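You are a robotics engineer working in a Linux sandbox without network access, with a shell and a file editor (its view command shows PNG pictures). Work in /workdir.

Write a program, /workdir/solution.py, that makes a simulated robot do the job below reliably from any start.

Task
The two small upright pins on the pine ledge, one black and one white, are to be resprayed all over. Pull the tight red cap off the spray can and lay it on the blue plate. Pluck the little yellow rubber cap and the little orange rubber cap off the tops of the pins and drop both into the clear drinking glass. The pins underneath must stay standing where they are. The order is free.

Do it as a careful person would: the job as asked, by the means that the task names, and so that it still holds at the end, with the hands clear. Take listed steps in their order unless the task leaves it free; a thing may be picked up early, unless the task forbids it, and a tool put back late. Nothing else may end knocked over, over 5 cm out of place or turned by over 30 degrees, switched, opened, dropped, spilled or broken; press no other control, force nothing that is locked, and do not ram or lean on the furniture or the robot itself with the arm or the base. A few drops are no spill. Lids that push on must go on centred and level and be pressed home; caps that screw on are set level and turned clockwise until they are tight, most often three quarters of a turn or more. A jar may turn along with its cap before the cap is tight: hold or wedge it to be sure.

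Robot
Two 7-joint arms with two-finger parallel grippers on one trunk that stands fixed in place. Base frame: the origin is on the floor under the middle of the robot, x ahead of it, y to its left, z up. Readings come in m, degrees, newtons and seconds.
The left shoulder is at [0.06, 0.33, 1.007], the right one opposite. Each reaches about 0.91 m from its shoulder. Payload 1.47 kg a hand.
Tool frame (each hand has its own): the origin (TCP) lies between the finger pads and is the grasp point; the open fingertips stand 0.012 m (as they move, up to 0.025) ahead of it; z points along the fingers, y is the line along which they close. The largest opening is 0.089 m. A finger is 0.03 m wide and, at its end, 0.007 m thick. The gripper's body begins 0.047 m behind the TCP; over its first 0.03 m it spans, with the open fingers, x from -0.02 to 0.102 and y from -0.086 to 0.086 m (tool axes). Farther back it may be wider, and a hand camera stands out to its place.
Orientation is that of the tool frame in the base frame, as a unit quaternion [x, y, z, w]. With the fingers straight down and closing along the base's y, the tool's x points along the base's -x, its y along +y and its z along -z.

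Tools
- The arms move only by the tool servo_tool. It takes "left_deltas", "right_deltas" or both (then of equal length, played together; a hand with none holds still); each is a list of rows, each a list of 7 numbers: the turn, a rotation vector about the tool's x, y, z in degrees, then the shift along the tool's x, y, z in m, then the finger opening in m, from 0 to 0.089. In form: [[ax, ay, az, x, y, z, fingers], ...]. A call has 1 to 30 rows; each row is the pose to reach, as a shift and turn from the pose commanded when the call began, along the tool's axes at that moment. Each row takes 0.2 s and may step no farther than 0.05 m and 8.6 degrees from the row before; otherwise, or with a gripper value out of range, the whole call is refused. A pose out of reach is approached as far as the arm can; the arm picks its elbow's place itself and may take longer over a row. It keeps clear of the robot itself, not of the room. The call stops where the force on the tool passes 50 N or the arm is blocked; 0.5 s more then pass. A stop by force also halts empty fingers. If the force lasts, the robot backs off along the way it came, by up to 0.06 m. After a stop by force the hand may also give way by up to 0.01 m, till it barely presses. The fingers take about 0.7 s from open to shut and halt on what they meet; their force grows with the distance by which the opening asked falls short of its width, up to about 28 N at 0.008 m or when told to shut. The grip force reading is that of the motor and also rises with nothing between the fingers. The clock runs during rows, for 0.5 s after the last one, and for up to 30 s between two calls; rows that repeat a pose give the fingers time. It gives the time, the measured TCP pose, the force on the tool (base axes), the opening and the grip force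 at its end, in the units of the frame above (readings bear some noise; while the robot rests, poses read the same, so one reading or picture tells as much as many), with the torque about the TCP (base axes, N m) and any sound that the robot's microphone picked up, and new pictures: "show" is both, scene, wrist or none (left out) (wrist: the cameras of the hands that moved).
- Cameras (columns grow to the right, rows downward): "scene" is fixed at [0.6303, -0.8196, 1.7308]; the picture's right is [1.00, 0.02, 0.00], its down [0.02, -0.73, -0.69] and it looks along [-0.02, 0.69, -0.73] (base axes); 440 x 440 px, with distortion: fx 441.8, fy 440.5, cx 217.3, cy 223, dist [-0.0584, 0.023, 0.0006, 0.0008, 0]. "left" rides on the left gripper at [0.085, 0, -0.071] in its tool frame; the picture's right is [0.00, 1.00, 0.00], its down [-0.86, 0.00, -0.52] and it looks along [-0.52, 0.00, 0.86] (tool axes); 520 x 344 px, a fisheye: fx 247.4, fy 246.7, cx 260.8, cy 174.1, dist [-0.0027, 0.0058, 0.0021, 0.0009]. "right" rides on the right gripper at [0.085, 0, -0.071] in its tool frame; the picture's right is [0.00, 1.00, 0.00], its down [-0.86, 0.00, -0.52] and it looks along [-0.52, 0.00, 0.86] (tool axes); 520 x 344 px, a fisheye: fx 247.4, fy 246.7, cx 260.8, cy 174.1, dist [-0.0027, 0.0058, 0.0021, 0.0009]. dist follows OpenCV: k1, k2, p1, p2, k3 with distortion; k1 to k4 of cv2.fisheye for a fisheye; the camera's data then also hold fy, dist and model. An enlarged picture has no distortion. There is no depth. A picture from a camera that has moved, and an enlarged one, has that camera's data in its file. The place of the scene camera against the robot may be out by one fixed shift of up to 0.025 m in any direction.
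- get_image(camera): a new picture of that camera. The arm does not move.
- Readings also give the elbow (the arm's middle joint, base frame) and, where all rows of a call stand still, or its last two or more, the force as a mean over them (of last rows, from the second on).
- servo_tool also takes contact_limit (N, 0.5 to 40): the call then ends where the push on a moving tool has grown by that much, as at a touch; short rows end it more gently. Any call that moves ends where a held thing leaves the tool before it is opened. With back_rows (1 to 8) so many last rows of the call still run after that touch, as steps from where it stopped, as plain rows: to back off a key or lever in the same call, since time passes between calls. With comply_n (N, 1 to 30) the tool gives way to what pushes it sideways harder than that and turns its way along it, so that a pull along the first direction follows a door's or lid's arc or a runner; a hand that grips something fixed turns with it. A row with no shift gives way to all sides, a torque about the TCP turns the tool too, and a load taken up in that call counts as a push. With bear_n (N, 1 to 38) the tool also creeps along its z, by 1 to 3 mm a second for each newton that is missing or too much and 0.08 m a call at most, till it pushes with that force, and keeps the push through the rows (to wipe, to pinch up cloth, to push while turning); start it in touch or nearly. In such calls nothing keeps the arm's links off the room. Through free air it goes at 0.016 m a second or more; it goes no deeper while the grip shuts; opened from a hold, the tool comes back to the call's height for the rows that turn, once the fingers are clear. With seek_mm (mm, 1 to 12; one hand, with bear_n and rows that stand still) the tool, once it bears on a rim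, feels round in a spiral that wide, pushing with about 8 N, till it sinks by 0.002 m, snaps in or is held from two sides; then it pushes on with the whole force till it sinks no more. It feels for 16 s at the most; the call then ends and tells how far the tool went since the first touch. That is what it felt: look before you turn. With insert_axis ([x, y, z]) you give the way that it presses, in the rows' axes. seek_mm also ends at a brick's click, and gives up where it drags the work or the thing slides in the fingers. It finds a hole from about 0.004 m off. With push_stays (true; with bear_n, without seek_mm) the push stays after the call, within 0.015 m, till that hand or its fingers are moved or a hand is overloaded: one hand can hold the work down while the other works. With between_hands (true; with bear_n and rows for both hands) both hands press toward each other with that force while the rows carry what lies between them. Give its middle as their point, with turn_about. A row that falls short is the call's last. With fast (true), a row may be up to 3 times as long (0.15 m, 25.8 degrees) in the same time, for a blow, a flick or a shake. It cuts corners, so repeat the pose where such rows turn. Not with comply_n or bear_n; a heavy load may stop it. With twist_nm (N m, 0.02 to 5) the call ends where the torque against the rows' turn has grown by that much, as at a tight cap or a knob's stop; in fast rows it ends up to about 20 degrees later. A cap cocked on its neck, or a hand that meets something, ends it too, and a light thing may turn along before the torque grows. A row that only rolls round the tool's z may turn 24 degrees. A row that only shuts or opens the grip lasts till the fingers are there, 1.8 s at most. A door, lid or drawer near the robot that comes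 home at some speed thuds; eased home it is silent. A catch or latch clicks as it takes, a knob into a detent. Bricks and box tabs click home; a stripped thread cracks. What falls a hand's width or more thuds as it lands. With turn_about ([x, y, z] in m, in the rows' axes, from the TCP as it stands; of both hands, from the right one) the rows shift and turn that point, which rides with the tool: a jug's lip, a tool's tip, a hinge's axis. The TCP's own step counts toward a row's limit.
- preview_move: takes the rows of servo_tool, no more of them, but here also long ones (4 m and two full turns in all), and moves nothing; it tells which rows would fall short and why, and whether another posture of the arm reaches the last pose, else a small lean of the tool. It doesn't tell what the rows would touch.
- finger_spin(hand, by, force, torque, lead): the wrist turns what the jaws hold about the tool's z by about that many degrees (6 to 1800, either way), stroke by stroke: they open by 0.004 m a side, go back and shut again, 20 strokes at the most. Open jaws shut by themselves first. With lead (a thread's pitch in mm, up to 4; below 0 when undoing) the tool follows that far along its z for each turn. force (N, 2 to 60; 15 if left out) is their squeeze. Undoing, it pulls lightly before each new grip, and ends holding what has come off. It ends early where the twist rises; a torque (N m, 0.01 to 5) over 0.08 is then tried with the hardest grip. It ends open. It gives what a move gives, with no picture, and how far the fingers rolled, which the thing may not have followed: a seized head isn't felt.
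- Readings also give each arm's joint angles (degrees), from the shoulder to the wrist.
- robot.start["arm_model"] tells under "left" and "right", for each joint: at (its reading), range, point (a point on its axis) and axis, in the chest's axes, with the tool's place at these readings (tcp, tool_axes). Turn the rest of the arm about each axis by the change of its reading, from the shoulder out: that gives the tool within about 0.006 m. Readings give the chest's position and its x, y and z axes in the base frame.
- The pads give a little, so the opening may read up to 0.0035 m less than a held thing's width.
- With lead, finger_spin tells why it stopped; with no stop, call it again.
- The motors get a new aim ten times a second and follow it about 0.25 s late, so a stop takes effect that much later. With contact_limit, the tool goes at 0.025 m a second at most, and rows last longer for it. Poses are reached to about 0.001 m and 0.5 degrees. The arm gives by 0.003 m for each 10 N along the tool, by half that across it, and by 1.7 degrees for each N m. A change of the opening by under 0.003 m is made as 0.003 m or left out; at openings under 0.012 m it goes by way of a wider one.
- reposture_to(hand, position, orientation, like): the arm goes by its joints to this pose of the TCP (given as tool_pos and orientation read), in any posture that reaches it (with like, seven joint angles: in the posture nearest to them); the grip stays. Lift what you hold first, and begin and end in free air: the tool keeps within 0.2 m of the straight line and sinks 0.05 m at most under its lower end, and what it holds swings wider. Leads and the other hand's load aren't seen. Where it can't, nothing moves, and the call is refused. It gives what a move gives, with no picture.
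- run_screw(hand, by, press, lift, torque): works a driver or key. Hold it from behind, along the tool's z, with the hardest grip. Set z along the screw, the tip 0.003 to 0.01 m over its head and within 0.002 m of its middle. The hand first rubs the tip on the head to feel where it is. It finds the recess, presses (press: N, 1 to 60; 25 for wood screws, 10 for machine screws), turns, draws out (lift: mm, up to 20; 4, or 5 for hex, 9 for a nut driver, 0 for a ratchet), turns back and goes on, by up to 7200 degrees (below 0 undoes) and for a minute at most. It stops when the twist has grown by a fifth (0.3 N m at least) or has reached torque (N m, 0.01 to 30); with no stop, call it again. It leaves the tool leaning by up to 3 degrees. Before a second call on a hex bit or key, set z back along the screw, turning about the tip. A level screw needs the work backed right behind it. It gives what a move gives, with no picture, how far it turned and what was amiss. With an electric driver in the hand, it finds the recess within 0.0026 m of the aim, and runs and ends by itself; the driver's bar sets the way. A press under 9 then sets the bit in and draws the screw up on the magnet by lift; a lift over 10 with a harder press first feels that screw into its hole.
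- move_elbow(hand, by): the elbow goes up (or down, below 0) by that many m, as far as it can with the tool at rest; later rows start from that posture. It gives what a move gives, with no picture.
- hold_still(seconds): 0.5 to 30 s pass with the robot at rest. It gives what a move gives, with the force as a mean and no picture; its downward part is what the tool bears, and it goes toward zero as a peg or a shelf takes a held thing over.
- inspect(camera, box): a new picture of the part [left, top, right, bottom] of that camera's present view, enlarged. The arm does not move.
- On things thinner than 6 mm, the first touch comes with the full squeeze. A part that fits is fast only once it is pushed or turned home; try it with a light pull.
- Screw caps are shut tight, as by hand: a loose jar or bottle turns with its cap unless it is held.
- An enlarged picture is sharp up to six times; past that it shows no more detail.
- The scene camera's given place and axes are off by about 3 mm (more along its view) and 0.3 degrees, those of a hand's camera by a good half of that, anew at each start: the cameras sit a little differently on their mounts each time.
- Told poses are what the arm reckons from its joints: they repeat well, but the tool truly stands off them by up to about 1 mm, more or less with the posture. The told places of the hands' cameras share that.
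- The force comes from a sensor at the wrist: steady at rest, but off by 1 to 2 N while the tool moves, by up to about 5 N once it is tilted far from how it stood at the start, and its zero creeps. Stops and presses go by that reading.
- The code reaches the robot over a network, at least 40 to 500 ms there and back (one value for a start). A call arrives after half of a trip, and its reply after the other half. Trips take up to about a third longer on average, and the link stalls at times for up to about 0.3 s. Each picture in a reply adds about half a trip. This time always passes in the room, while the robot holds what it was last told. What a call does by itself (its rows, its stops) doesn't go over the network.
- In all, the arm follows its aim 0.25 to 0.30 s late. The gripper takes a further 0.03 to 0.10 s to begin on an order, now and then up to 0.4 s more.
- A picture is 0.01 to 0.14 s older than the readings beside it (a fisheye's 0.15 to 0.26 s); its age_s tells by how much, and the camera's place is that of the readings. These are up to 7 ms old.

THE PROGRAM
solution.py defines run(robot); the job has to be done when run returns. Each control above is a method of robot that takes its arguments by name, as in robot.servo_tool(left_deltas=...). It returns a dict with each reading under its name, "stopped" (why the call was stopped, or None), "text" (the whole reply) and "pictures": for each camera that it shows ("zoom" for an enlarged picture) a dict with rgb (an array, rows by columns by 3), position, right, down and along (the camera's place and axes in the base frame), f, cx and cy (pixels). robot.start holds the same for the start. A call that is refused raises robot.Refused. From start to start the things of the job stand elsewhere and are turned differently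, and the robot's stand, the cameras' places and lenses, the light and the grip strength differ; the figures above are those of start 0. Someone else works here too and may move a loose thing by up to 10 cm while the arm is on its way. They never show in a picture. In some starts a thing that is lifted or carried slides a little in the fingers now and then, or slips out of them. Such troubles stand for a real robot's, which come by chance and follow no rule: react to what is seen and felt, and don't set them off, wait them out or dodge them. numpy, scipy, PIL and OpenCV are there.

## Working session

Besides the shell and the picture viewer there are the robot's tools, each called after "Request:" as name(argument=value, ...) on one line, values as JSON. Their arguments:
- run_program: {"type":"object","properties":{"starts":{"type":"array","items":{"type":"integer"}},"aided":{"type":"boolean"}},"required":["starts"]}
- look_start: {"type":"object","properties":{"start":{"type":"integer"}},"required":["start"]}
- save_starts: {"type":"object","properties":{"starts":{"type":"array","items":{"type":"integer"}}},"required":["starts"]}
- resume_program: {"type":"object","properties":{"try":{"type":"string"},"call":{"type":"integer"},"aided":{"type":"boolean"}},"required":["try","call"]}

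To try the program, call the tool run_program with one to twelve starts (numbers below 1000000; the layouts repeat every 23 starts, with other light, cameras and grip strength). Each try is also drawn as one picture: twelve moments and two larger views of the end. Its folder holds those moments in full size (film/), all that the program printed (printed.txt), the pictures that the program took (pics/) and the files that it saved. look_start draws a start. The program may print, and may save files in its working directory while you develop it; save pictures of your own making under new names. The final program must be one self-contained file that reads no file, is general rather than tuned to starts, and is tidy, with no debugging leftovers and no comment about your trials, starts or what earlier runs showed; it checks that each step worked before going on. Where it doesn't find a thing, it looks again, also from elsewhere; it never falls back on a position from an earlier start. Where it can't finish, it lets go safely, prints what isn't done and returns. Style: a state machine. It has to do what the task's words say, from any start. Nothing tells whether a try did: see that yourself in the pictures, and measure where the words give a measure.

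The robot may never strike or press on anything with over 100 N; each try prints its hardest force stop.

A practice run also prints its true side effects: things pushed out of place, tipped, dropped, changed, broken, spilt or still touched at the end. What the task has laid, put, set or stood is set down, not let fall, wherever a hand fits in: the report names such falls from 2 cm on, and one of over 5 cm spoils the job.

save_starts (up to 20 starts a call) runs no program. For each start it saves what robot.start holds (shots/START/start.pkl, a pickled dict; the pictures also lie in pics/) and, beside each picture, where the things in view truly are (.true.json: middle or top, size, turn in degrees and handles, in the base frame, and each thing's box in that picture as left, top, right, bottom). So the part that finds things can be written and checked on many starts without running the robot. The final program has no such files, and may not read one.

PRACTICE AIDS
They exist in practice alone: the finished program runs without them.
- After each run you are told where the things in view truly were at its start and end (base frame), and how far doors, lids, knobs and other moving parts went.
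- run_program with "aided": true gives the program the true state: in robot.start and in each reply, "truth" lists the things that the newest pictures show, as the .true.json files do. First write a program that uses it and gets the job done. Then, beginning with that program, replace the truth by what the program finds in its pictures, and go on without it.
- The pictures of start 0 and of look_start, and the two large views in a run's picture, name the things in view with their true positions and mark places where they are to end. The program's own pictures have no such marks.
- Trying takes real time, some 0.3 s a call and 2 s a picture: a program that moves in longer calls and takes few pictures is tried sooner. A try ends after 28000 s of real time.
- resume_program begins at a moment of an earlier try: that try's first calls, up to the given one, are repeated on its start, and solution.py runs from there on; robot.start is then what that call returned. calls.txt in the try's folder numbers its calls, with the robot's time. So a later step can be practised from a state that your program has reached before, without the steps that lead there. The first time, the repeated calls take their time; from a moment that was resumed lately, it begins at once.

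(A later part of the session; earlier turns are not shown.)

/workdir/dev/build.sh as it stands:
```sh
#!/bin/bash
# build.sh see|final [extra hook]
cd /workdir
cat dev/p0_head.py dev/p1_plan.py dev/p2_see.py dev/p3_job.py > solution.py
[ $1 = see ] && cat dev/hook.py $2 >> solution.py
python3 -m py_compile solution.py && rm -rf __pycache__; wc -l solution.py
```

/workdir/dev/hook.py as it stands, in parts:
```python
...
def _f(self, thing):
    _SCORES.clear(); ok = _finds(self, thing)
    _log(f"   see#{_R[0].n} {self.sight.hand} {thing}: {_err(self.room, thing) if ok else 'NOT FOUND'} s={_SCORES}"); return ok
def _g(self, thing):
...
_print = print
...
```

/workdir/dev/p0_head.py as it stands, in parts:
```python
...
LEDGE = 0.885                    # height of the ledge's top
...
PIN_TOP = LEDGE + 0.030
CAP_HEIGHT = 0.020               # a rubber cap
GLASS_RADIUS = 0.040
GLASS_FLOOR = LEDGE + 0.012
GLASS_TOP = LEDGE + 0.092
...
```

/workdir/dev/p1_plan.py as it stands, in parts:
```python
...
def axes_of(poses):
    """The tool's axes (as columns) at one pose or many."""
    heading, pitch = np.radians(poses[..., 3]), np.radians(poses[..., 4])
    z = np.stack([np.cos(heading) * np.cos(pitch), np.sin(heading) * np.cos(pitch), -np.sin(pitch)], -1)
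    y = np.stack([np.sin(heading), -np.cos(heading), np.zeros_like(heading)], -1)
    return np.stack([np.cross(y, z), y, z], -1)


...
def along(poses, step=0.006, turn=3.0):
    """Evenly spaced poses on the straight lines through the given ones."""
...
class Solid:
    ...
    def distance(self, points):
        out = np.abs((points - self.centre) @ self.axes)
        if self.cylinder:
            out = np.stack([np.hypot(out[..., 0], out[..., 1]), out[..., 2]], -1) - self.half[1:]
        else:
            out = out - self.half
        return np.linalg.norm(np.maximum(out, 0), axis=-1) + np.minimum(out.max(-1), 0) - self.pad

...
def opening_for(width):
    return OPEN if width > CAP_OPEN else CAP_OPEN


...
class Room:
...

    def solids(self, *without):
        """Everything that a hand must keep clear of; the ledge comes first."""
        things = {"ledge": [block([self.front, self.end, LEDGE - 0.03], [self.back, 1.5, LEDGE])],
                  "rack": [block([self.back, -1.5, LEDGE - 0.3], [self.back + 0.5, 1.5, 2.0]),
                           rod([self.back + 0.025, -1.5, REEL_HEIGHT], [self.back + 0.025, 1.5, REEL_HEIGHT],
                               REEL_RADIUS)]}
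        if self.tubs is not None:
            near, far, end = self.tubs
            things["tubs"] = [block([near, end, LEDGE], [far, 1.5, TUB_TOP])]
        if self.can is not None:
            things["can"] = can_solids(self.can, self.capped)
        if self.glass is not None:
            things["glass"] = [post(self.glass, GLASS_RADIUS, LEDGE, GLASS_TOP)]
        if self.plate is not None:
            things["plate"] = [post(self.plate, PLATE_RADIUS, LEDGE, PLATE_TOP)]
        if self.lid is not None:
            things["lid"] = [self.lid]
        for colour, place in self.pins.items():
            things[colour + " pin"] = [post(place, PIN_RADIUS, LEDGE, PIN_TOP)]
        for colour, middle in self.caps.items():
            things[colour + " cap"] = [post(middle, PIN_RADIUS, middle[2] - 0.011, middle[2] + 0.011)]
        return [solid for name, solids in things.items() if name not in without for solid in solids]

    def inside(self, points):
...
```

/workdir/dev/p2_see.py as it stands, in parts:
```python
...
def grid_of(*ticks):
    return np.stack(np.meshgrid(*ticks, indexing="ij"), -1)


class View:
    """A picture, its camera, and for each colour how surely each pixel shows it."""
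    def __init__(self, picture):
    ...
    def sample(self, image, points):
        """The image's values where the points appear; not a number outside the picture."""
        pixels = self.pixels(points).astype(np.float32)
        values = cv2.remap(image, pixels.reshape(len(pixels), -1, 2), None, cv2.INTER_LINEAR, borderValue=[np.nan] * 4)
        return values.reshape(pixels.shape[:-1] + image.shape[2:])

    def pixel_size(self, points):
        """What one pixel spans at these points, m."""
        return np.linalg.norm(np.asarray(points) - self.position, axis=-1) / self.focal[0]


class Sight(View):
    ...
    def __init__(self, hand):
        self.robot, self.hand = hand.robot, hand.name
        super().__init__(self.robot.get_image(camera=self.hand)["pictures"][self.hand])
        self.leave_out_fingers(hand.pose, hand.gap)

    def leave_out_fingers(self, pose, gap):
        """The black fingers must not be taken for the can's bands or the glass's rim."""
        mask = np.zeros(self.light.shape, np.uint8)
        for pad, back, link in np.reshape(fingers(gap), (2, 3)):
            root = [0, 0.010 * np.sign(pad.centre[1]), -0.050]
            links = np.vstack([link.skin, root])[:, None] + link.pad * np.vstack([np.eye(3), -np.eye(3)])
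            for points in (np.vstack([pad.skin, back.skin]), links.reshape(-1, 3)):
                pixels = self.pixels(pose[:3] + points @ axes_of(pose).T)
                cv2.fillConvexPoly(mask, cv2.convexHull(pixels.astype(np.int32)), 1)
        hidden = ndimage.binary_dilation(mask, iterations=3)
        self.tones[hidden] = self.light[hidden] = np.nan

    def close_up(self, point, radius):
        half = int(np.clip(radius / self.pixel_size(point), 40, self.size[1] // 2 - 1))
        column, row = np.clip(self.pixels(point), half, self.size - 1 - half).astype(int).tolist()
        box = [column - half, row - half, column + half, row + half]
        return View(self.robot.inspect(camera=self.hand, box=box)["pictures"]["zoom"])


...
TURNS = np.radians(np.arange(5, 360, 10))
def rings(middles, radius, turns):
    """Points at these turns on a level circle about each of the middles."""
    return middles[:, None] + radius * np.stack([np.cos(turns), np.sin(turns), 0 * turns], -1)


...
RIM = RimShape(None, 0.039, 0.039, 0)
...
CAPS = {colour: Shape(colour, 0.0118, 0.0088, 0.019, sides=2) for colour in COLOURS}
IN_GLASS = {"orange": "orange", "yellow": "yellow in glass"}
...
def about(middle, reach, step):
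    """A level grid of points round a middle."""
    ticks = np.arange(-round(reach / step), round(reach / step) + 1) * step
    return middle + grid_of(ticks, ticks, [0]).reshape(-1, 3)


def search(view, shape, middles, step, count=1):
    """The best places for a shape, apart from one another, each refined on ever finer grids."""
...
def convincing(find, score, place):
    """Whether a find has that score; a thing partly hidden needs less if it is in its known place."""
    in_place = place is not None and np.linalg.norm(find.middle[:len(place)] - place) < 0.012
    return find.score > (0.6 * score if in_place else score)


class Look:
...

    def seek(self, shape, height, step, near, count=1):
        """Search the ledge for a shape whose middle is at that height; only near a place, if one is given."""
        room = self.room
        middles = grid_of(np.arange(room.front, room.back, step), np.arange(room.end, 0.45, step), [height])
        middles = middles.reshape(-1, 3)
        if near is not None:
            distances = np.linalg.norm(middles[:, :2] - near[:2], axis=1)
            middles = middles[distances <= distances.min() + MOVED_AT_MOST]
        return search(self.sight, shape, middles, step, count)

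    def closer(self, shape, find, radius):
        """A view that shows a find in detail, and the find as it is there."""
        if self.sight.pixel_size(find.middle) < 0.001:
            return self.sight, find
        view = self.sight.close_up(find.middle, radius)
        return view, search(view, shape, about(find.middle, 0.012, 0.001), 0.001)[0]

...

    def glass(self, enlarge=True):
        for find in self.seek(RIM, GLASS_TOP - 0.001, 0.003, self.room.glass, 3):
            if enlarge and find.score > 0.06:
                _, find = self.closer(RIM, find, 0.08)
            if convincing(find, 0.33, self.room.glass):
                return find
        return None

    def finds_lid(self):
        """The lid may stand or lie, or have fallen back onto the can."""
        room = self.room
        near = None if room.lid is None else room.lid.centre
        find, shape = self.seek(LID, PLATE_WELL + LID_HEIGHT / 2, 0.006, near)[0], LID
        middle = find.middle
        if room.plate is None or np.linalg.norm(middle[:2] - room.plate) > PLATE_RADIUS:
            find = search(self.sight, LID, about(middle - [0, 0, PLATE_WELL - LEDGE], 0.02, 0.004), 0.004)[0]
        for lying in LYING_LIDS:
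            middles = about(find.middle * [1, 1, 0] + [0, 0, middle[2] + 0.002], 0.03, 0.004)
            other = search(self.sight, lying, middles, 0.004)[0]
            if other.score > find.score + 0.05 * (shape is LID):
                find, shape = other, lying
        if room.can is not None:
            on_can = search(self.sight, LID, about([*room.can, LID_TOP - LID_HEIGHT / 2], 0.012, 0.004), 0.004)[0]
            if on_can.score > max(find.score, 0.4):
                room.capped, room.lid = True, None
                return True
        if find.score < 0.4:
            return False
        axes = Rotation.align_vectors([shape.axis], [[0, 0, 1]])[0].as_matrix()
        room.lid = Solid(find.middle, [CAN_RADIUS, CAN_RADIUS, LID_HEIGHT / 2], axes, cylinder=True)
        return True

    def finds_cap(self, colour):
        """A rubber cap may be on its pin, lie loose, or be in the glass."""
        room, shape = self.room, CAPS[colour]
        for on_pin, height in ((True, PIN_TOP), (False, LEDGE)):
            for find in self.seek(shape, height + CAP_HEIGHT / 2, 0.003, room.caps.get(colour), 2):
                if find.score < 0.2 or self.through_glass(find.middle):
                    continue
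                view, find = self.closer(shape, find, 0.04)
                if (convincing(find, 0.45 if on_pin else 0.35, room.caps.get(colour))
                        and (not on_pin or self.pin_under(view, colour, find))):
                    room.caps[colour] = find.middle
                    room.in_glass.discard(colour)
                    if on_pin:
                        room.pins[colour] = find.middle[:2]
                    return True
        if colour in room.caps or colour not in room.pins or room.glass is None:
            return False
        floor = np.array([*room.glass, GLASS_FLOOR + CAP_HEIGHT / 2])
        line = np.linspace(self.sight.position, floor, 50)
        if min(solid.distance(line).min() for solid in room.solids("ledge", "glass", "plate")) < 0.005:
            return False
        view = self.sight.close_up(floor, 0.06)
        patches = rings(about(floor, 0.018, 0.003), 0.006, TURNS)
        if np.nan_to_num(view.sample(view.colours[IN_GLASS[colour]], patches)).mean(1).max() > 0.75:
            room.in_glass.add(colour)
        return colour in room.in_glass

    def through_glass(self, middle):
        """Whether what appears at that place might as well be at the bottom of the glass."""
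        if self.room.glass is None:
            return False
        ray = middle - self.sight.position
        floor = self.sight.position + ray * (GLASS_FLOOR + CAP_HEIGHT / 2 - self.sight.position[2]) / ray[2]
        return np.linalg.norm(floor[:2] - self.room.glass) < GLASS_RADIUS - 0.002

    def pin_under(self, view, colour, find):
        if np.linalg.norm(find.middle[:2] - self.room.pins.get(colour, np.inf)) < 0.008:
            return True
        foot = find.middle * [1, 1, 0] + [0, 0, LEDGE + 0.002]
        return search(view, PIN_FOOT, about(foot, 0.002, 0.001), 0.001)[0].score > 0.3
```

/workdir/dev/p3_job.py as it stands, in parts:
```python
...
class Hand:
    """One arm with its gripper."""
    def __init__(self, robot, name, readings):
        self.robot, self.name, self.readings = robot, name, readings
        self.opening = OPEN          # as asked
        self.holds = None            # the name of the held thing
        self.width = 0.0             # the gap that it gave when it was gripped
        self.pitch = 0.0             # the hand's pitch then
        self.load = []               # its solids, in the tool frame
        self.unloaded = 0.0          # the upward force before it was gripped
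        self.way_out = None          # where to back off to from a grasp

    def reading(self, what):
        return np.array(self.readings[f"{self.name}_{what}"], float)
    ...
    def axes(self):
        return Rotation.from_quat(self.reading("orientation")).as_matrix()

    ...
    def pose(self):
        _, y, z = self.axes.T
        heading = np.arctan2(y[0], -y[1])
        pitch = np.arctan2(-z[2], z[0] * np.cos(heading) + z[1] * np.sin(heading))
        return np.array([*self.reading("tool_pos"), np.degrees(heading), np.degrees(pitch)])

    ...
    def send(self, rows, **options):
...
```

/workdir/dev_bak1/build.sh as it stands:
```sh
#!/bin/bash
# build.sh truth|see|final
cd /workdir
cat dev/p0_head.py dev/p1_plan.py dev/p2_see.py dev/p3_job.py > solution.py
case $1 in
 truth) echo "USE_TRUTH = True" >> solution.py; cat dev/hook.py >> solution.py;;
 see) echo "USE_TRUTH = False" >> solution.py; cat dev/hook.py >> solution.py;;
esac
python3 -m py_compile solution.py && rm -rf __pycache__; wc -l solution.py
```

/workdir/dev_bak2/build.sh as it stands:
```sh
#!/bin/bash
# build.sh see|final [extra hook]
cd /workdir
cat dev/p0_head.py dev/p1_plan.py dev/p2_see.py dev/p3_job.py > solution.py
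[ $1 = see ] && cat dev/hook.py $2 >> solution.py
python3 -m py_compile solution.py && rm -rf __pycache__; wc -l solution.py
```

```bash
cd /workdir && rm -rf dev_bak3 && cp -r dev dev_bak3 && python3 - <<'E'
p='dev/p2_see.py'; s=open(p).read()
s=s.replace('''        self.leave_out_fingers(hand.pose, hand.gap)

''','''        hand.camera_errors.append(self.fingers_aside(hand.pose))
        self.position -= np.median(hand.camera_errors) * hand.axes[:, 1]
        self.leave_out_fingers(hand.pose, hand.gap)

    def fingers_aside(self, pose):
        """The fingers are mirror images. How far aside their middle appears is how far the camera's told place errs."""
        points = grid_of([0], np.linspace(-0.07, 0.07, 281), np.arange(-0.03, 0.02, 0.002))[0]
        light = np.nan_to_num(self.sample(self.light, pose[:3] + points @ axes_of(pose).T))
        edges = np.tanh(np.diff(light, axis=0) / 0.15)
        return 0.00025 * min(range(-24, 25), key=lambda shift: (edges * np.roll(edges[::-1], shift, 0)).sum())

''')
s=s.replace('''        return View(self.robot.inspect(camera=self.hand, box=box)["pictures"]["zoom"])
''','''        picture = self.robot.inspect(camera=self.hand, box=box)["pictures"]["zoom"]
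        return View({**picture, "position": self.position})
''')
s=s.replace('''    def seek(self, shape, height, step, near, count=1):
        """Search the ledge for a shape whose middle is at that height; only near a place, if one is given."""''','''    def seek(self, shape, height, step, near, count=1, view=None):
        """Search the ledge for a shape whose middle is at that height; only near a place, if one is given."""''')
s=s.replace("return search(self.sight, shape, middles, step, count)\n\n    def closer","return search(view or self.sight, shape, middles, step, count)\n\n    def closer")
a=s.index("    def glass(self, enlarge=True):"); b=s.index("    def finds_lid(self):")
s=s[:a]+'''    def glass(self, enlarge=True):
        """From afar the rim may be too faint for the plain picture; enlarged pieces of it are searched next."""
        room, views = self.room, [self.sight]
        if enlarge:
            pieces = [room.glass] if room.glass is not None else [
                [(room.front + room.back) / 2, y] for y in np.arange(room.end + 0.12, 0.4, 0.22)]
            views = itertools.chain(views, (self.sight.close_up([*piece, GLASS_TOP], 0.17) for piece in pieces))
        for view in views:
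            for find in self.seek(RIM, GLASS_TOP - 0.001, 0.003, room.glass, 3 if view is self.sight else 1, view):
                if enlarge and find.score > 0.08:
                    _, find = self.closer(RIM, find, 0.08)
                if convincing(find, 0.33, room.glass):
                    return find
        return None

'''+s[b:]
a=s.index("    def finds_cap(self, colour):"); b=s.index("    def pin_under(self")
s=s[:a]+'''    def finds_cap(self, colour):
        """A rubber cap may be in the glass, on its pin, or lie loose."""
        room, shape = self.room, CAPS[colour]
        if colour in room.pins and colour not in room.caps and self.shows_in_glass(colour):
            room.in_glass.add(colour)
            return True
        for on_pin, height in ((True, PIN_TOP), (False, LEDGE)):
            for find in self.seek(shape, height + CAP_HEIGHT / 2, 0.003, room.caps.get(colour), 3):
                if find.score < 0.2 or self.hidden(find.middle) or self.through_glass(find.middle):
                    continue
                view, find = self.closer(shape, find, 0.04)
                if (convincing(find, 0.45 if on_pin else 0.35, room.caps.get(colour))
                        and (not on_pin or self.pin_under(view, colour, find))):
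                    room.caps[colour] = find.middle
                    if on_pin:
                        room.pins[colour] = find.middle[:2]
                    return True
        return False

    def shows_in_glass(self, colour):
        if self.room.glass is None:
            return False
        floor = np.array([*self.room.glass, GLASS_FLOOR + CAP_HEIGHT / 2])
        if self.hidden(floor):
            return False
        view = self.sight.close_up(floor, 0.06)
        patches = rings(about(floor, 0.018, 0.003), 0.006, TURNS)
        return np.nan_to_num(view.sample(view.colours[IN_GLASS[colour]], patches)).mean(1).max() > 0.7

    def hidden(self, point):
        """Whether the can, its lid or the tubs stand between the camera and that point."""
        line = np.linspace(self.sight.position, point, 80)
        things = self.room.things()
        return any(solid.distance(line).min() < 0.004
                   for name in ("can", "lid", "tubs") for solid in things.get(name, []))

    def through_glass(self, middle):
        """Whether what appears at that place might as well be at the bottom of the glass."""
        if self.room.glass is None:
            return False
        ray = middle - self.sight.position
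        floor = self.sight.position + ray * (GLASS_FLOOR + CAP_HEIGHT / 2 - self.sight.position[2]) / ray[2]
        return np.linalg.norm(floor[:2] - self.room.glass) < GLASS_RADIUS - 0.002

'''+s[b:]
open(p,'w').write(s)

p='dev/p1_plan.py'; s=open(p).read()
s=s.replace('''    def solids(self, *without):
        """Everything that a hand must keep clear of; the ledge comes first."""
        things = {''','''    def things(self):
        """The solids of everything that a hand must keep clear of, by name; the ledge comes first."""
        things = {''')
s=s.replace('''        return [solid for name, solids in things.items() if name not in without for solid in solids]
''','''        return things

    def solids(self, *without):
        return [solid for name, solids in self.things().items() if name not in without for solid in solids]
''')
open(p,'w').write(s)
p='dev/p3_job.py'; s=open(p).read()
s=s.replace('''        self.way_out = None          # where to back off to from a grasp
''','''        self.way_out = None          # where to back off to from a grasp
        self.camera_errors = []      # sideways, as each picture showed it
''')
open(p,'w').write(s)
E
grep -n "def rise" -A4 dev/p1_plan.py; dev/build.sh see
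```

```text
193:def rise(pose, height):
194-    return np.linspace(pose, pose + height * UP, 4)
195-
196-
197-def merit(hand, poses, room, pitch, plenty=0.020):
1663 solution.py
```

```bash
cd /workdir && python3 - <<'E'
p='dev/p2_see.py'; s=open(p).read()
a=s.index("    def leave_out_fingers(self"); b=s.index("    def close_up(self")
m=s[a:b]; s=s[:a]+s[b:]
m=m.replace("hidden = ndimage.binary_dilation(mask, iterations=3)","hidden = ndimage.binary_dilation(mask, iterations=round(0.012 * self.focal[0]))")
s=s.replace('''        return np.linalg.norm(np.asarray(points) - self.position, axis=-1) / self.focal[0]

''','''        return np.linalg.norm(np.asarray(points) - self.position, axis=-1) / self.focal[0]

'''+m)
s=s.replace('''        self.robot, self.hand = hand.robot, hand.name
        super().__init__(self.robot.get_image(camera=self.hand)["pictures"][self.hand])
''','''        self.hand = hand
        super().__init__(hand.robot.get_image(camera=hand.name)["pictures"][hand.name])
''')
s=s.replace('''        picture = self.robot.inspect(camera=self.hand, box=box)["pictures"]["zoom"]
        return View({**picture, "position": self.position})
''','''        picture = self.hand.robot.inspect(camera=self.hand.name, box=box)["pictures"]["zoom"]
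        view = View({**picture, "position": self.position})
        view.leave_out_fingers(self.hand.pose, self.hand.gap)
        return view
''')
open(p,'w').write(s)
p='dev/hook.py'; s=open(p).read()
s=s.replace("{self.sight.hand} {thing}","{self.sight.hand.name} {thing}")
open(p,'w').write(s)
E
sed -n 55,112p dev/p2_see.py; dev/build.sh see
```

```text
        """The image's values where the points appear; not a number outside the picture."""
        pixels = self.pixels(points).astype(np.float32)
        values = cv2.remap(image, pixels.reshape(len(pixels), -1, 2), None, cv2.INTER_LINEAR, borderValue=[np.nan] * 4)
        return values.reshape(pixels.shape[:-1] + image.shape[2:])

    def pixel_size(self, points):
        """What one pixel spans at these points, m."""
        return np.linalg.norm(np.asarray(points) - self.position, axis=-1) / self.focal[0]

    def leave_out_fingers(self, pose, gap):
        """The black fingers must not be taken for the can's bands or the glass's rim."""
        mask = np.zeros(self.light.shape, np.uint8)
        for pad, back, link in np.reshape(fingers(gap), (2, 3)):
            root = [0, 0.010 * np.sign(pad.centre[1]), -0.050]
            links = np.vstack([link.skin, root])[:, None] + link.pad * np.vstack([np.eye(3), -np.eye(3)])
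            for points in (np.vstack([pad.skin, back.skin]), links.reshape(-1, 3)):
                pixels = self.pixels(pose[:3] + points @ axes_of(pose).T)
                cv2.fillConvexPoly(mask, cv2.convexHull(pixels.astype(np.int32)), 1)
        hidden = ndimage.binary_dilation(mask, iterations=round(0.012 * self.focal[0]))
        self.tones[hidden] = self.light[hidden] = np.nan


class Sight(View):
    """A new picture of a hand's camera, of which parts can be had enlarged."""

    def __init__(self, hand):
        self.hand = hand
        super().__init__(hand.robot.get_image(camera=hand.name)["pictures"][hand.name])
        hand.camera_errors.append(self.fingers_aside(hand.pose))
        self.position -= np.median(hand.camera_errors) * hand.axes[:, 1]
        self.leave_out_fingers(hand.pose, hand.gap)

    def fingers_aside(self, pose):
        """The fingers are mirror images. How far aside their middle appears is how far the camera's told place errs."""
        points = grid_of([0], np.linspace(-0.07, 0.07, 281), np.arange(-0.03, 0.02, 0.002))[0]
        light = np.nan_to_num(self.sample(self.light, pose[:3] + points @ axes_of(pose).T))
        edges = np.tanh(np.diff(light, axis=0) / 0.15)
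        return 0.00025 * min(range(-24, 25), key=lambda shift: (edges * np.roll(edges[::-1], shift, 0)).sum())

    def close_up(self, point, radius):
        half = int(np.clip(radius / self.pixel_size(point), 40, self.size[1] // 2 - 1))
        column, row = np.clip(self.pixels(point), half, self.size - 1 - half).astype(int).tolist()
        box = [column - half, row - half, column + half, row + half]
        picture = self.hand.robot.inspect(camera=self.hand.name, box=box)["pictures"]["zoom"]
        view = View({**picture, "position": self.position})
        view.leave_out_fingers(self.hand.pose, self.hand.gap)
        return view


def span(ticks, shares):
    """The stretch of ticks over which the shares are mostly high."""
    total = np.cumsum(shares - 0.4)
    last = np.argmax(total - np.minimum.accumulate(total))
    return ticks[np.argmin(total[:last + 1])], ticks[last]


def pine_seen(views, points):
    return np.max([np.nan_to_num(view.sample(view.pine, points)) for view in views], 0)
1665 solution.py
```

Request:
run_program(starts=[112,124,131,132,133,134], aided=true)

```text
start 112: the program ran to its end; ended at 285 s after 181 calls; force stops 0; side effects: none; picture: runs/016_start112/film.png
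truly, at the start (base frame, m): spray can middle [0.897, 0.078, 0.974], turned 136.0 degrees; side plate middle [0.852, -0.409, 0.895], turned 110.0 degrees; masking cap middle [0.72, -0.168, 0.925], turned 180.0 degrees; tumbler middle [0.93, -0.157, 0.931], turned -18.0 degrees; masking cap middle [0.72, -0.248, 0.925], turned 180.0 degrees; plunger pin middle [0.72, -0.168, 0.9], turned 180.0 degrees; plunger pin middle [0.72, -0.248, 0.9], turned 180.0 degrees; fixings tub middle [0.747, 0.712, 0.935], turned -88.0 degrees; fixings tub middle [0.751, 0.587, 0.935], turned -88.0 degrees; fixings tub middle [0.741, 0.462, 0.935], turned -90.0 degrees; fixings tub middle [0.742, 0.837, 0.935], turned -92.0 degrees
truly, at the end (base frame, m): spray can middle [0.897, 0.077, 0.974], turned 137.0 degrees; side plate middle [0.852, -0.409, 0.895], turned 110.0 degrees; tumbler middle [0.93, -0.157, 0.931], turned -18.0 degrees; plunger pin middle [0.72, -0.168, 0.9], turned 180.0 degrees; plunger pin middle [0.72, -0.248, 0.9], turned 180.0 degrees; fixings tub middle [0.748, 0.212, 0.935], turned -90.0 degrees; fixings tub middle [0.747, 0.337, 0.935], turned -91.0 degrees; fixings tub middle [0.745, 0.087, 0.935], turned -90.0 degrees; fixings tub middle [0.741, 0.462, 0.935], turned -90.0 degrees
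truly, parts that move: spline reel turns from 0 (shut) to 360 (open) degrees: 0 at the start, 0 to 0 on the way, 0 at the end
Done.

start 124: the program ran to its end; ended at 154 s after 98 calls; force stops 0; side effects: none; picture: runs/016_start124/film.png
truly, at the start (base frame, m): spray can middle [0.628, 0.103, 0.974], turned -68.0 degrees; side plate middle [0.743, -0.109, 0.895], turned 13.0 degrees; masking cap middle [0.57, 0.028, 0.925], turned 180.0 degrees; tumbler middle [0.77, 0.137, 0.931], turned -160.0 degrees; masking cap middle [0.57, -0.052, 0.925], turned 180.0 degrees; plunger pin middle [0.57, 0.028, 0.9], turned 180.0 degrees; plunger pin middle [0.57, -0.052, 0.9], turned 180.0 degrees; lid middle [0.628, 0.103, 1.058], turned -68.0 degrees
truly, at the end (base frame, m): spray can middle [0.628, 0.103, 0.974], turned -68.0 degrees; side plate middle [0.743, -0.109, 0.895], turned 13.0 degrees; tumbler middle [0.77, 0.137, 0.931], turned -160.0 degrees; plunger pin middle [0.57, 0.028, 0.9], turned 180.0 degrees; plunger pin middle [0.57, -0.052, 0.9], turned 180.0 degrees; fixings tub middle [0.595, 0.283, 0.935], turned -90.0 degrees; fixings tub middle [0.598, 0.408, 0.935], turned -90.0 degrees
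truly, parts that move: spline reel turns from 0 (shut) to 360 (open) degrees: 0 at the start, 0 to 0 on the way, 0 at the end
Done.

start 131: the program ran to its end; ended at 206 s after 134 calls; force stops 0; side effects: none; picture: runs/016_start131/film.png
truly, at the start (base frame, m): spray can middle [0.718, 0.021, 0.974], turned -130.0 degrees; side plate middle [0.813, -0.376, 0.895], turned -128.0 degrees; masking cap middle [0.72, -0.114, 0.925], turned 180.0 degrees; tumbler middle [0.827, -0.143, 0.931], turned 17.0 degrees; masking cap middle [0.72, -0.194, 0.925], turned 180.0 degrees; plunger pin middle [0.72, -0.114, 0.9], turned 180.0 degrees; plunger pin middle [0.72, -0.194, 0.9], turned 180.0 degrees
truly, at the end (base frame, m): spray can middle [0.718, 0.021, 0.974], turned -129.0 degrees; side plate middle [0.813, -0.376, 0.895], turned -128.0 degrees; masking cap middle [0.846, -0.133, 0.907], turned 103.0 degrees; tumbler middle [0.827, -0.143, 0.931], turned 17.0 degrees; plunger pin middle [0.72, -0.114, 0.9], turned 180.0 degrees; plunger pin middle [0.72, -0.194, 0.9], turned -180.0 degrees; fixings tub middle [0.748, 0.266, 0.935], turned -90.0 degrees; fixings tub middle [0.745, 0.141, 0.935], turned -90.0 degrees; fixings tub middle [0.747, 0.391, 0.935], turned -91.0 degrees
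Done.

start 132: the program ran to its end; ended at 168 s after 102 calls; force stops 0; side effects: none; picture: runs/016_start132/film.png
truly, at the start (base frame, m): spray can middle [0.58, 0.179, 0.974], turned -74.0 degrees; side plate middle [0.613, -0.158, 0.895], turned 101.0 degrees; masking cap middle [0.57, 0.108, 0.925], turned 180.0 degrees; tumbler middle [0.788, -0.146, 0.931], turned 177.0 degrees; masking cap middle [0.57, 0.028, 0.925], turned 180.0 degrees; plunger pin middle [0.57, 0.108, 0.9], turned 180.0 degrees; plunger pin middle [0.57, 0.028, 0.9], turned 180.0 degrees; lid middle [0.58, 0.179, 1.058], turned -74.0 degrees; fixings tub middle [0.595, 0.363, 0.935], turned -90.0 degrees
truly, at the end (base frame, m): spray can middle [0.58, 0.179, 0.974], turned -74.0 degrees; side plate middle [0.613, -0.158, 0.895], turned 101.0 degrees; tumbler middle [0.788, -0.146, 0.931], turned 177.0 degrees; plunger pin middle [0.569, 0.108, 0.9], turned -180.0 degrees; plunger pin middle [0.57, 0.028, 0.9], turned 180.0 degrees; fixings tub middle [0.595, 0.363, 0.935], turned -90.0 degrees; lid middle [0.611, -0.158, 0.917], turned -159.0 degrees
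truly, parts that move: spline reel turns from 0 (shut) to 360 (open) degrees: 0 at the start, 0 to 0 on the way, 0 at the end
Done.

start 133: the program ran to its end; ended at 264 s after 164 calls; force stops 0; side effects: none; picture: runs/016_start133/film.png
truly, at the start (base frame, m): spray can middle [0.865, 0.071, 0.974], turned 108.0 degrees; side plate middle [0.775, -0.406, 0.895], turned 24.0 degrees; masking cap middle [0.72, -0.156, 0.925], turned -180.0 degrees; tumbler middle [0.868, -0.133, 0.931], turned 108.0 degrees; masking cap middle [0.72, -0.236, 0.925], turned -180.0 degrees; plunger pin middle [0.72, -0.156, 0.9], turned -180.0 degrees; plunger pin middle [0.72, -0.236, 0.9], turned -180.0 degrees
truly, at the end (base frame, m): spray can middle [0.864, 0.072, 0.974], turned 108.0 degrees; side plate middle [0.775, -0.406, 0.895], turned 23.0 degrees; tumbler middle [0.868, -0.133, 0.931], turned 108.0 degrees; plunger pin middle [0.72, -0.157, 0.9], turned 180.0 degrees; plunger pin middle [0.72, -0.236, 0.9], turned -180.0 degrees; fixings tub middle [0.748, 0.224, 0.935], turned -90.0 degrees; fixings tub middle [0.747, 0.349, 0.935], turned -91.0 degrees; fixings tub middle [0.745, 0.099, 0.935], turned -90.0 degrees; fixings tub middle [0.741, 0.474, 0.935], turned -90.0 degrees; lid middle [0.775, -0.407, 0.917], turned 77.0 degrees
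Done.

start 134: the program ran to its end; ended at 164 s after 99 calls; force stops 0; side effects: none; picture: runs/016_start134/film.png
truly, at the start (base frame, m): spray can middle [0.77, -0.006, 0.974], turned -110.0 degrees; side plate middle [0.889, -0.42, 0.895], turned -74.0 degrees; masking cap middle [0.77, -0.106, 0.925], turned 180.0 degrees; tumbler middle [0.88, -0.051, 0.931], turned -60.0 degrees; masking cap middle [0.77, -0.186, 0.925], turned 180.0 degrees; plunger pin middle [0.77, -0.106, 0.9], turned 180.0 degrees; plunger pin middle [0.77, -0.186, 0.9], turned 180.0 degrees; fixings tub middle [0.801, 0.649, 0.935], turned -88.0 degrees; fixings tub middle [0.791, 0.524, 0.935], turned -90.0 degrees; fixings tub middle [0.797, 0.774, 0.935], turned -88.0 degrees
truly, at the end (base frame, m): spray can middle [0.771, -0.006, 0.974], turned -110.0 degrees; side plate middle [0.889, -0.42, 0.895], turned -74.0 degrees; tumbler middle [0.88, -0.051, 0.931], turned -60.0 degrees; plunger pin middle [0.77, -0.106, 0.9], turned 180.0 degrees; plunger pin middle [0.77, -0.186, 0.9], turned 180.0 degrees; fixings tub middle [0.798, 0.274, 0.935], turned -90.0 degrees; fixings tub middle [0.795, 0.149, 0.935], turned -90.0 degrees; fixings tub middle [0.797, 0.399, 0.935], turned -91.0 degrees
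Done.
```

```bash
cd /workdir && cat > dev/h_drop.py <<'E'
_follow = Hand.follow; _DROP = None; _WHAT = ('yellow cap', 'orange cap', 'lid')
def _dropping(self, path, step, **o):
    global _DROP
    if _DROP is None:
        g = np.random.default_rng(int(self.robot.start['right_tool_pos'][0] * 1e4) + _SEED)
        _DROP = {k: g.uniform(0, 0.8) if g.random() < 0.6 else 0 for k in _WHAT}
    if self.holds in _DROP and _STATE[0] in ('drop_cap', 'lay_lid'):
        frac = _DROP.pop(self.holds); poses = along(path); k = int(frac * (len(poses) - 1))
        if k > 4: _follow(self, poses[:k + 1:4], step)
        _print(f'TEST DROP {self.holds} at {self.pose.round(3)}')
        op, h = self.opening, self.holds; self.holds = None; self.opening = opening_for(self.width); self.send([np.zeros(6)] * 3)
        self.opening, self.holds = op, h; self.send([np.zeros(6)] * 2)
    return _follow(self, path, step, **o)
Hand.follow = _dropping; _SEED = 0
E
(cat dev/h_drop.py; echo "_WHAT = ('yellow cap', 'orange cap')") > /tmp/h.py; dev/build.sh see /tmp/h.py; grep -c "NOT FOUND" runs/016*/log.txt
```

```text
1680 solution.py
runs/016_start112/log.txt:2
runs/016_start124/log.txt:0
runs/016_start131/log.txt:0
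runs/016_start132/log.txt:0
runs/016_start133/log.txt:2
runs/016_start134/log.txt:0
```

Request:
run_program(starts=[135,136,137,138,139,140], aided=true)

```text
start 135: the program ran to its end; ended at 423 s after 280 calls; force stops 0; side effects: none; picture: runs/017_start135/film.png
truly, at the start (base frame, m): spray can middle [0.897, 0.078, 0.974], turned 136.0 degrees; side plate middle [0.852, -0.409, 0.895], turned 110.0 degrees; masking cap middle [0.72, -0.168, 0.925], turned 180.0 degrees; tumbler middle [0.93, -0.157, 0.931], turned -18.0 degrees; masking cap middle [0.72, -0.248, 0.925], turned 180.0 degrees; plunger pin middle [0.72, -0.168, 0.9], turned 180.0 degrees; plunger pin middle [0.72, -0.248, 0.9], turned 180.0 degrees; fixings tub middle [0.747, 0.712, 0.935], turned -88.0 degrees; fixings tub middle [0.751, 0.587, 0.935], turned -88.0 degrees; fixings tub middle [0.741, 0.462, 0.935], turned -90.0 degrees; fixings tub middle [0.742, 0.837, 0.935], turned -92.0 degrees
truly, at the end (base frame, m): spray can middle [0.795, -0.044, 0.974], turned 138.0 degrees; side plate middle [0.852, -0.409, 0.895], turned 110.0 degrees; tumbler middle [0.93, -0.157, 0.931], turned -18.0 degrees; masking cap middle [0.945, -0.148, 0.907], turned -100.0 degrees; plunger pin middle [0.72, -0.168, 0.9], turned 180.0 degrees; plunger pin middle [0.72, -0.248, 0.9], turned -180.0 degrees; fixings tub middle [0.748, 0.212, 0.935], turned -90.0 degrees; fixings tub middle [0.747, 0.337, 0.935], turned -91.0 degrees; fixings tub middle [0.745, 0.087, 0.935], turned -90.0 degrees; fixings tub middle [0.741, 0.462, 0.935], turned -90.0 degrees
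truly, parts that move: spline reel turns from 0 (shut) to 360 (open) degrees: 0 at the start, 0 to 0 on the way, 0 at the end
TEST DROP yellow cap at [ 0.71  -0.17   0.958 13.72  40.062]
yellow cap: the yellow cap slipped out of the fingers
TEST DROP orange cap at [ 0.816 -0.22   0.972  9.264 25.502]
orange cap: the orange cap slipped out of the fingers
making room: no way to move the can
making room: no way to move the can
making room: no way to move the can
making room: no way to move the can
making room: no way to move the can
making room: no way to move the can
making room: no way to move the can
orange cap: no way to reach a rubber cap
Done.

start 136: the program ran to its end; ended at 327 s after 204 calls; force stops 0; side effects: none; picture: runs/017_start136/film.png
truly, at the start (base frame, m): spray can middle [0.854, -0.024, 0.974], turned 115.0 degrees; side plate middle [0.763, -0.431, 0.895], turned -96.0 degrees; masking cap middle [0.72, -0.143, 0.925], turned -180.0 degrees; tumbler middle [0.839, -0.217, 0.931], turned -28.0 degrees; masking cap middle [0.72, -0.223, 0.925], turned -180.0 degrees; plunger pin middle [0.72, -0.143, 0.9], turned -180.0 degrees; plunger pin middle [0.72, -0.223, 0.9], turned -180.0 degrees
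truly, at the end (base frame, m): spray can middle [0.856, -0.025, 0.974], turned 114.0 degrees; side plate middle [0.763, -0.431, 0.895], turned -95.0 degrees; masking cap middle [0.697, -0.142, 0.895], turned 25.0 degrees; tumbler middle [0.839, -0.217, 0.931], turned -28.0 degrees; plunger pin middle [0.723, -0.145, 0.9], turned 179.0 degrees; plunger pin middle [0.72, -0.223, 0.9], turned -180.0 degrees; fixings tub middle [0.748, 0.237, 0.935], turned -90.0 degrees; fixings tub middle [0.747, 0.362, 0.935], turned -91.0 degrees; fixings tub middle [0.745, 0.112, 0.935], turned -90.0 degrees; fixings tub middle [0.741, 0.487, 0.935], turned -90.0 degrees
truly, parts that move: spline reel turns from 0 (shut) to 360 (open) degrees: 0 at the start, 0 to 0 on the way, 0 at the end
TEST DROP yellow cap at [ 0.714 -0.144  0.959 15.998 40.176]
yellow cap: the yellow cap slipped out of the fingers
TEST DROP orange cap at [ 0.744 -0.224  0.996  8.821 37.109]
orange cap: the orange cap slipped out of the fingers
making room: no way to move the can
making room: no way to move the can
making room: no way to move the can
making room: no way to move the can
making room: no way to move the can
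making room: no way to move the can
making room: no way to move the can
Not done: the yellow cap is not seen in the glass.

start 137: the program ran to its end; ended at 325 s after 216 calls; force stops 0; side effects: none; picture: runs/017_start137/film.png
truly, at the start (base frame, m): spray can middle [0.844, 0.149, 0.974], turned 78.0 degrees; side plate middle [0.756, -0.363, 0.895], turned 75.0 degrees; masking cap middle [0.67, -0.093, 0.925], turned 180.0 degrees; tumbler middle [0.889, -0.004, 0.931], turned -159.0 degrees; masking cap middle [0.67, -0.173, 0.925], turned 180.0 degrees; plunger pin middle [0.67, -0.093, 0.9], turned 180.0 degrees; plunger pin middle [0.67, -0.173, 0.9], turned 180.0 degrees; fixings tub middle [0.695, 0.162, 0.935], turned -90.0 degrees
truly, at the end (base frame, m): spray can middle [0.844, 0.149, 0.974], turned 77.0 degrees; side plate middle [0.756, -0.363, 0.895], turned 75.0 degrees; tumbler middle [0.889, -0.004, 0.931], turned -159.0 degrees; plunger pin middle [0.67, -0.093, 0.9], turned 180.0 degrees; plunger pin middle [0.67, -0.173, 0.9], turned 180.0 degrees; fixings tub middle [0.698, 0.287, 0.935], turned -90.0 degrees; fixings tub middle [0.695, 0.162, 0.935], turned -90.0 degrees; fixings tub middle [0.697, 0.412, 0.935], turned -91.0 degrees
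truly, parts that move: spline reel turns from 0 (shut) to 360 (open) degrees: 0 at the start, 0 to 0 on the way, 0 at the end
TEST DROP yellow cap at [ 0.706 -0.074  0.966 21.595 34.579]
yellow cap: the yellow cap slipped out of the fingers
TEST DROP orange cap at [ 0.752 -0.147  0.961 16.894 30.883]
orange cap: the orange cap slipped out of the fingers
Done.

start 138: the program ran to its end; ended at 324 s after 217 calls; force stops 0; side effects: none; picture: runs/017_start138/film.png
truly, at the start (base frame, m): spray can middle [0.865, -0.042, 0.974], turned 102.0 degrees; side plate middle [0.833, -0.372, 0.895], turned -177.0 degrees; masking cap middle [0.72, -0.126, 0.925], turned 180.0 degrees; tumbler middle [0.879, -0.198, 0.931], turned -83.0 degrees; masking cap middle [0.72, -0.206, 0.925], turned 180.0 degrees; plunger pin middle [0.72, -0.126, 0.9], turned 180.0 degrees; plunger pin middle [0.72, -0.206, 0.9], turned 180.0 degrees
truly, at the end (base frame, m): spray can middle [0.869, -0.044, 0.974], turned 107.0 degrees; side plate middle [0.833, -0.372, 0.895], turned -177.0 degrees; tumbler middle [0.879, -0.198, 0.931], turned -83.0 degrees; plunger pin middle [0.72, -0.126, 0.9], turned 180.0 degrees; plunger pin middle [0.713, -0.195, 0.9], turned 173.0 degrees; fixings tub middle [0.748, 0.254, 0.935], turned -90.0 degrees; fixings tub middle [0.745, 0.129, 0.935], turned -90.0 degrees; fixings tub middle [0.747, 0.379, 0.935], turned -91.0 degrees
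truly, parts that move: spline reel turns from 0 (shut) to 360 (open) degrees: 0 at the start, 0 to 0 on the way, 0 at the end
TEST DROP yellow cap at [ 0.756 -0.143  0.971 14.903 37.937]
yellow cap: the yellow cap slipped out of the fingers
TEST DROP orange cap at [ 0.714 -0.209  0.959 10.845 40.504]
orange cap: the orange cap slipped out of the fingers
Done.

start 139: the program ran to its end; ended at 430 s after 383 calls; force stops 0; side effects: masking cap on the floor; picture: runs/017_start139/film.png
truly, at the start (base frame, m): spray can middle [0.698, -0.035, 0.974], turned 98.0 degrees; side plate middle [0.771, -0.374, 0.895], turned -67.0 degrees; masking cap middle [0.72, -0.14, 0.925], turned 180.0 degrees; tumbler middle [0.856, -0.057, 0.931], turned -151.0 degrees; masking cap middle [0.72, -0.22, 0.925], turned 180.0 degrees; plunger pin middle [0.72, -0.14, 0.9], turned 180.0 degrees; plunger pin middle [0.72, -0.22, 0.9], turned 180.0 degrees; lid middle [0.698, -0.035, 1.058], turned 98.0 degrees
truly, at the end (base frame, m): spray can middle [0.698, -0.035, 0.974], turned 98.0 degrees; side plate middle [0.771, -0.374, 0.895], turned -67.0 degrees; masking cap middle [0.71, -0.116, 0.895], turned -30.0 degrees; tumbler middle [0.856, -0.057, 0.931], turned -151.0 degrees; plunger pin middle [0.702, -0.142, 0.9], turned 177.0 degrees; plunger pin middle [0.721, -0.218, 0.9], turned 180.0 degrees; fixings tub middle [0.748, 0.24, 0.935], turned -90.0 degrees; fixings tub middle [0.745, 0.115, 0.935], turned -90.0 degrees; fixings tub middle [0.747, 0.365, 0.935], turned -91.0 degrees; lid middle [0.771, -0.373, 0.917], turned 70.0 degrees
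TEST DROP yellow cap at [ 0.733 -0.143  0.965 19.985 38.733]
yellow cap: the yellow cap slipped out of the fingers
TEST DROP orange cap at [ 0.711 -0.223  0.959  9.386 39.797]
orange cap: the orange cap slipped out of the fingers
survey: the right hand did not arrive (stopped in row 3 (right hand): the held thing left the tool; the commanded pose is now the measured one)
making room: no way to move the can
making room: no way to move the can
making room: no way to move the can
making room: no way to move the can
making room: no way to move the can
making room: no way to move the can
making room: no way to move the can
Not done: the yellow cap is not seen in the glass; the orange cap is not seen in the glass.

start 140: the program ran to its end; ended at 353 s after 199 calls; force stops 0; side effects: none; picture: runs/017_start140/film.png
truly, at the start (base frame, m): spray can middle [0.74, 0.049, 0.974], turned 114.0 degrees; side plate middle [0.897, -0.418, 0.895], turned -110.0 degrees; masking cap middle [0.72, -0.077, 0.925], turned 180.0 degrees; tumbler middle [0.873, -0.13, 0.931], turned -164.0 degrees; masking cap middle [0.72, -0.157, 0.925], turned 180.0 degrees; plunger pin middle [0.72, -0.077, 0.9], turned 180.0 degrees; plunger pin middle [0.72, -0.157, 0.9], turned 180.0 degrees
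truly, at the end (base frame, m): spray can middle [0.74, 0.049, 0.974], turned 113.0 degrees; side plate middle [0.897, -0.418, 0.895], turned -110.0 degrees; tumbler middle [0.873, -0.13, 0.931], turned -164.0 degrees; masking cap middle [0.888, -0.128, 0.907], turned 121.0 degrees; plunger pin middle [0.718, -0.078, 0.9], turned 180.0 degrees; plunger pin middle [0.72, -0.157, 0.9], turned 180.0 degrees; fixings tub middle [0.745, 0.178, 0.935], turned -90.0 degrees; fixings tub middle [0.748, 0.303, 0.935], turned -90.0 degrees; fixings tub middle [0.747, 0.428, 0.935], turned -91.0 degrees
truly, parts that move: spline reel turns from 0 (shut) to 360 (open) degrees: 0 at the start, 0 to 0 on the way, 0 at the end
TEST DROP yellow cap at [ 0.713 -0.08   0.959 20.831 39.956]
yellow cap: the yellow cap slipped out of the fingers
TEST DROP orange cap at [ 0.751 -0.153  0.985 14.325 29.713]
orange cap: the orange cap slipped out of the fingers
Done.
```

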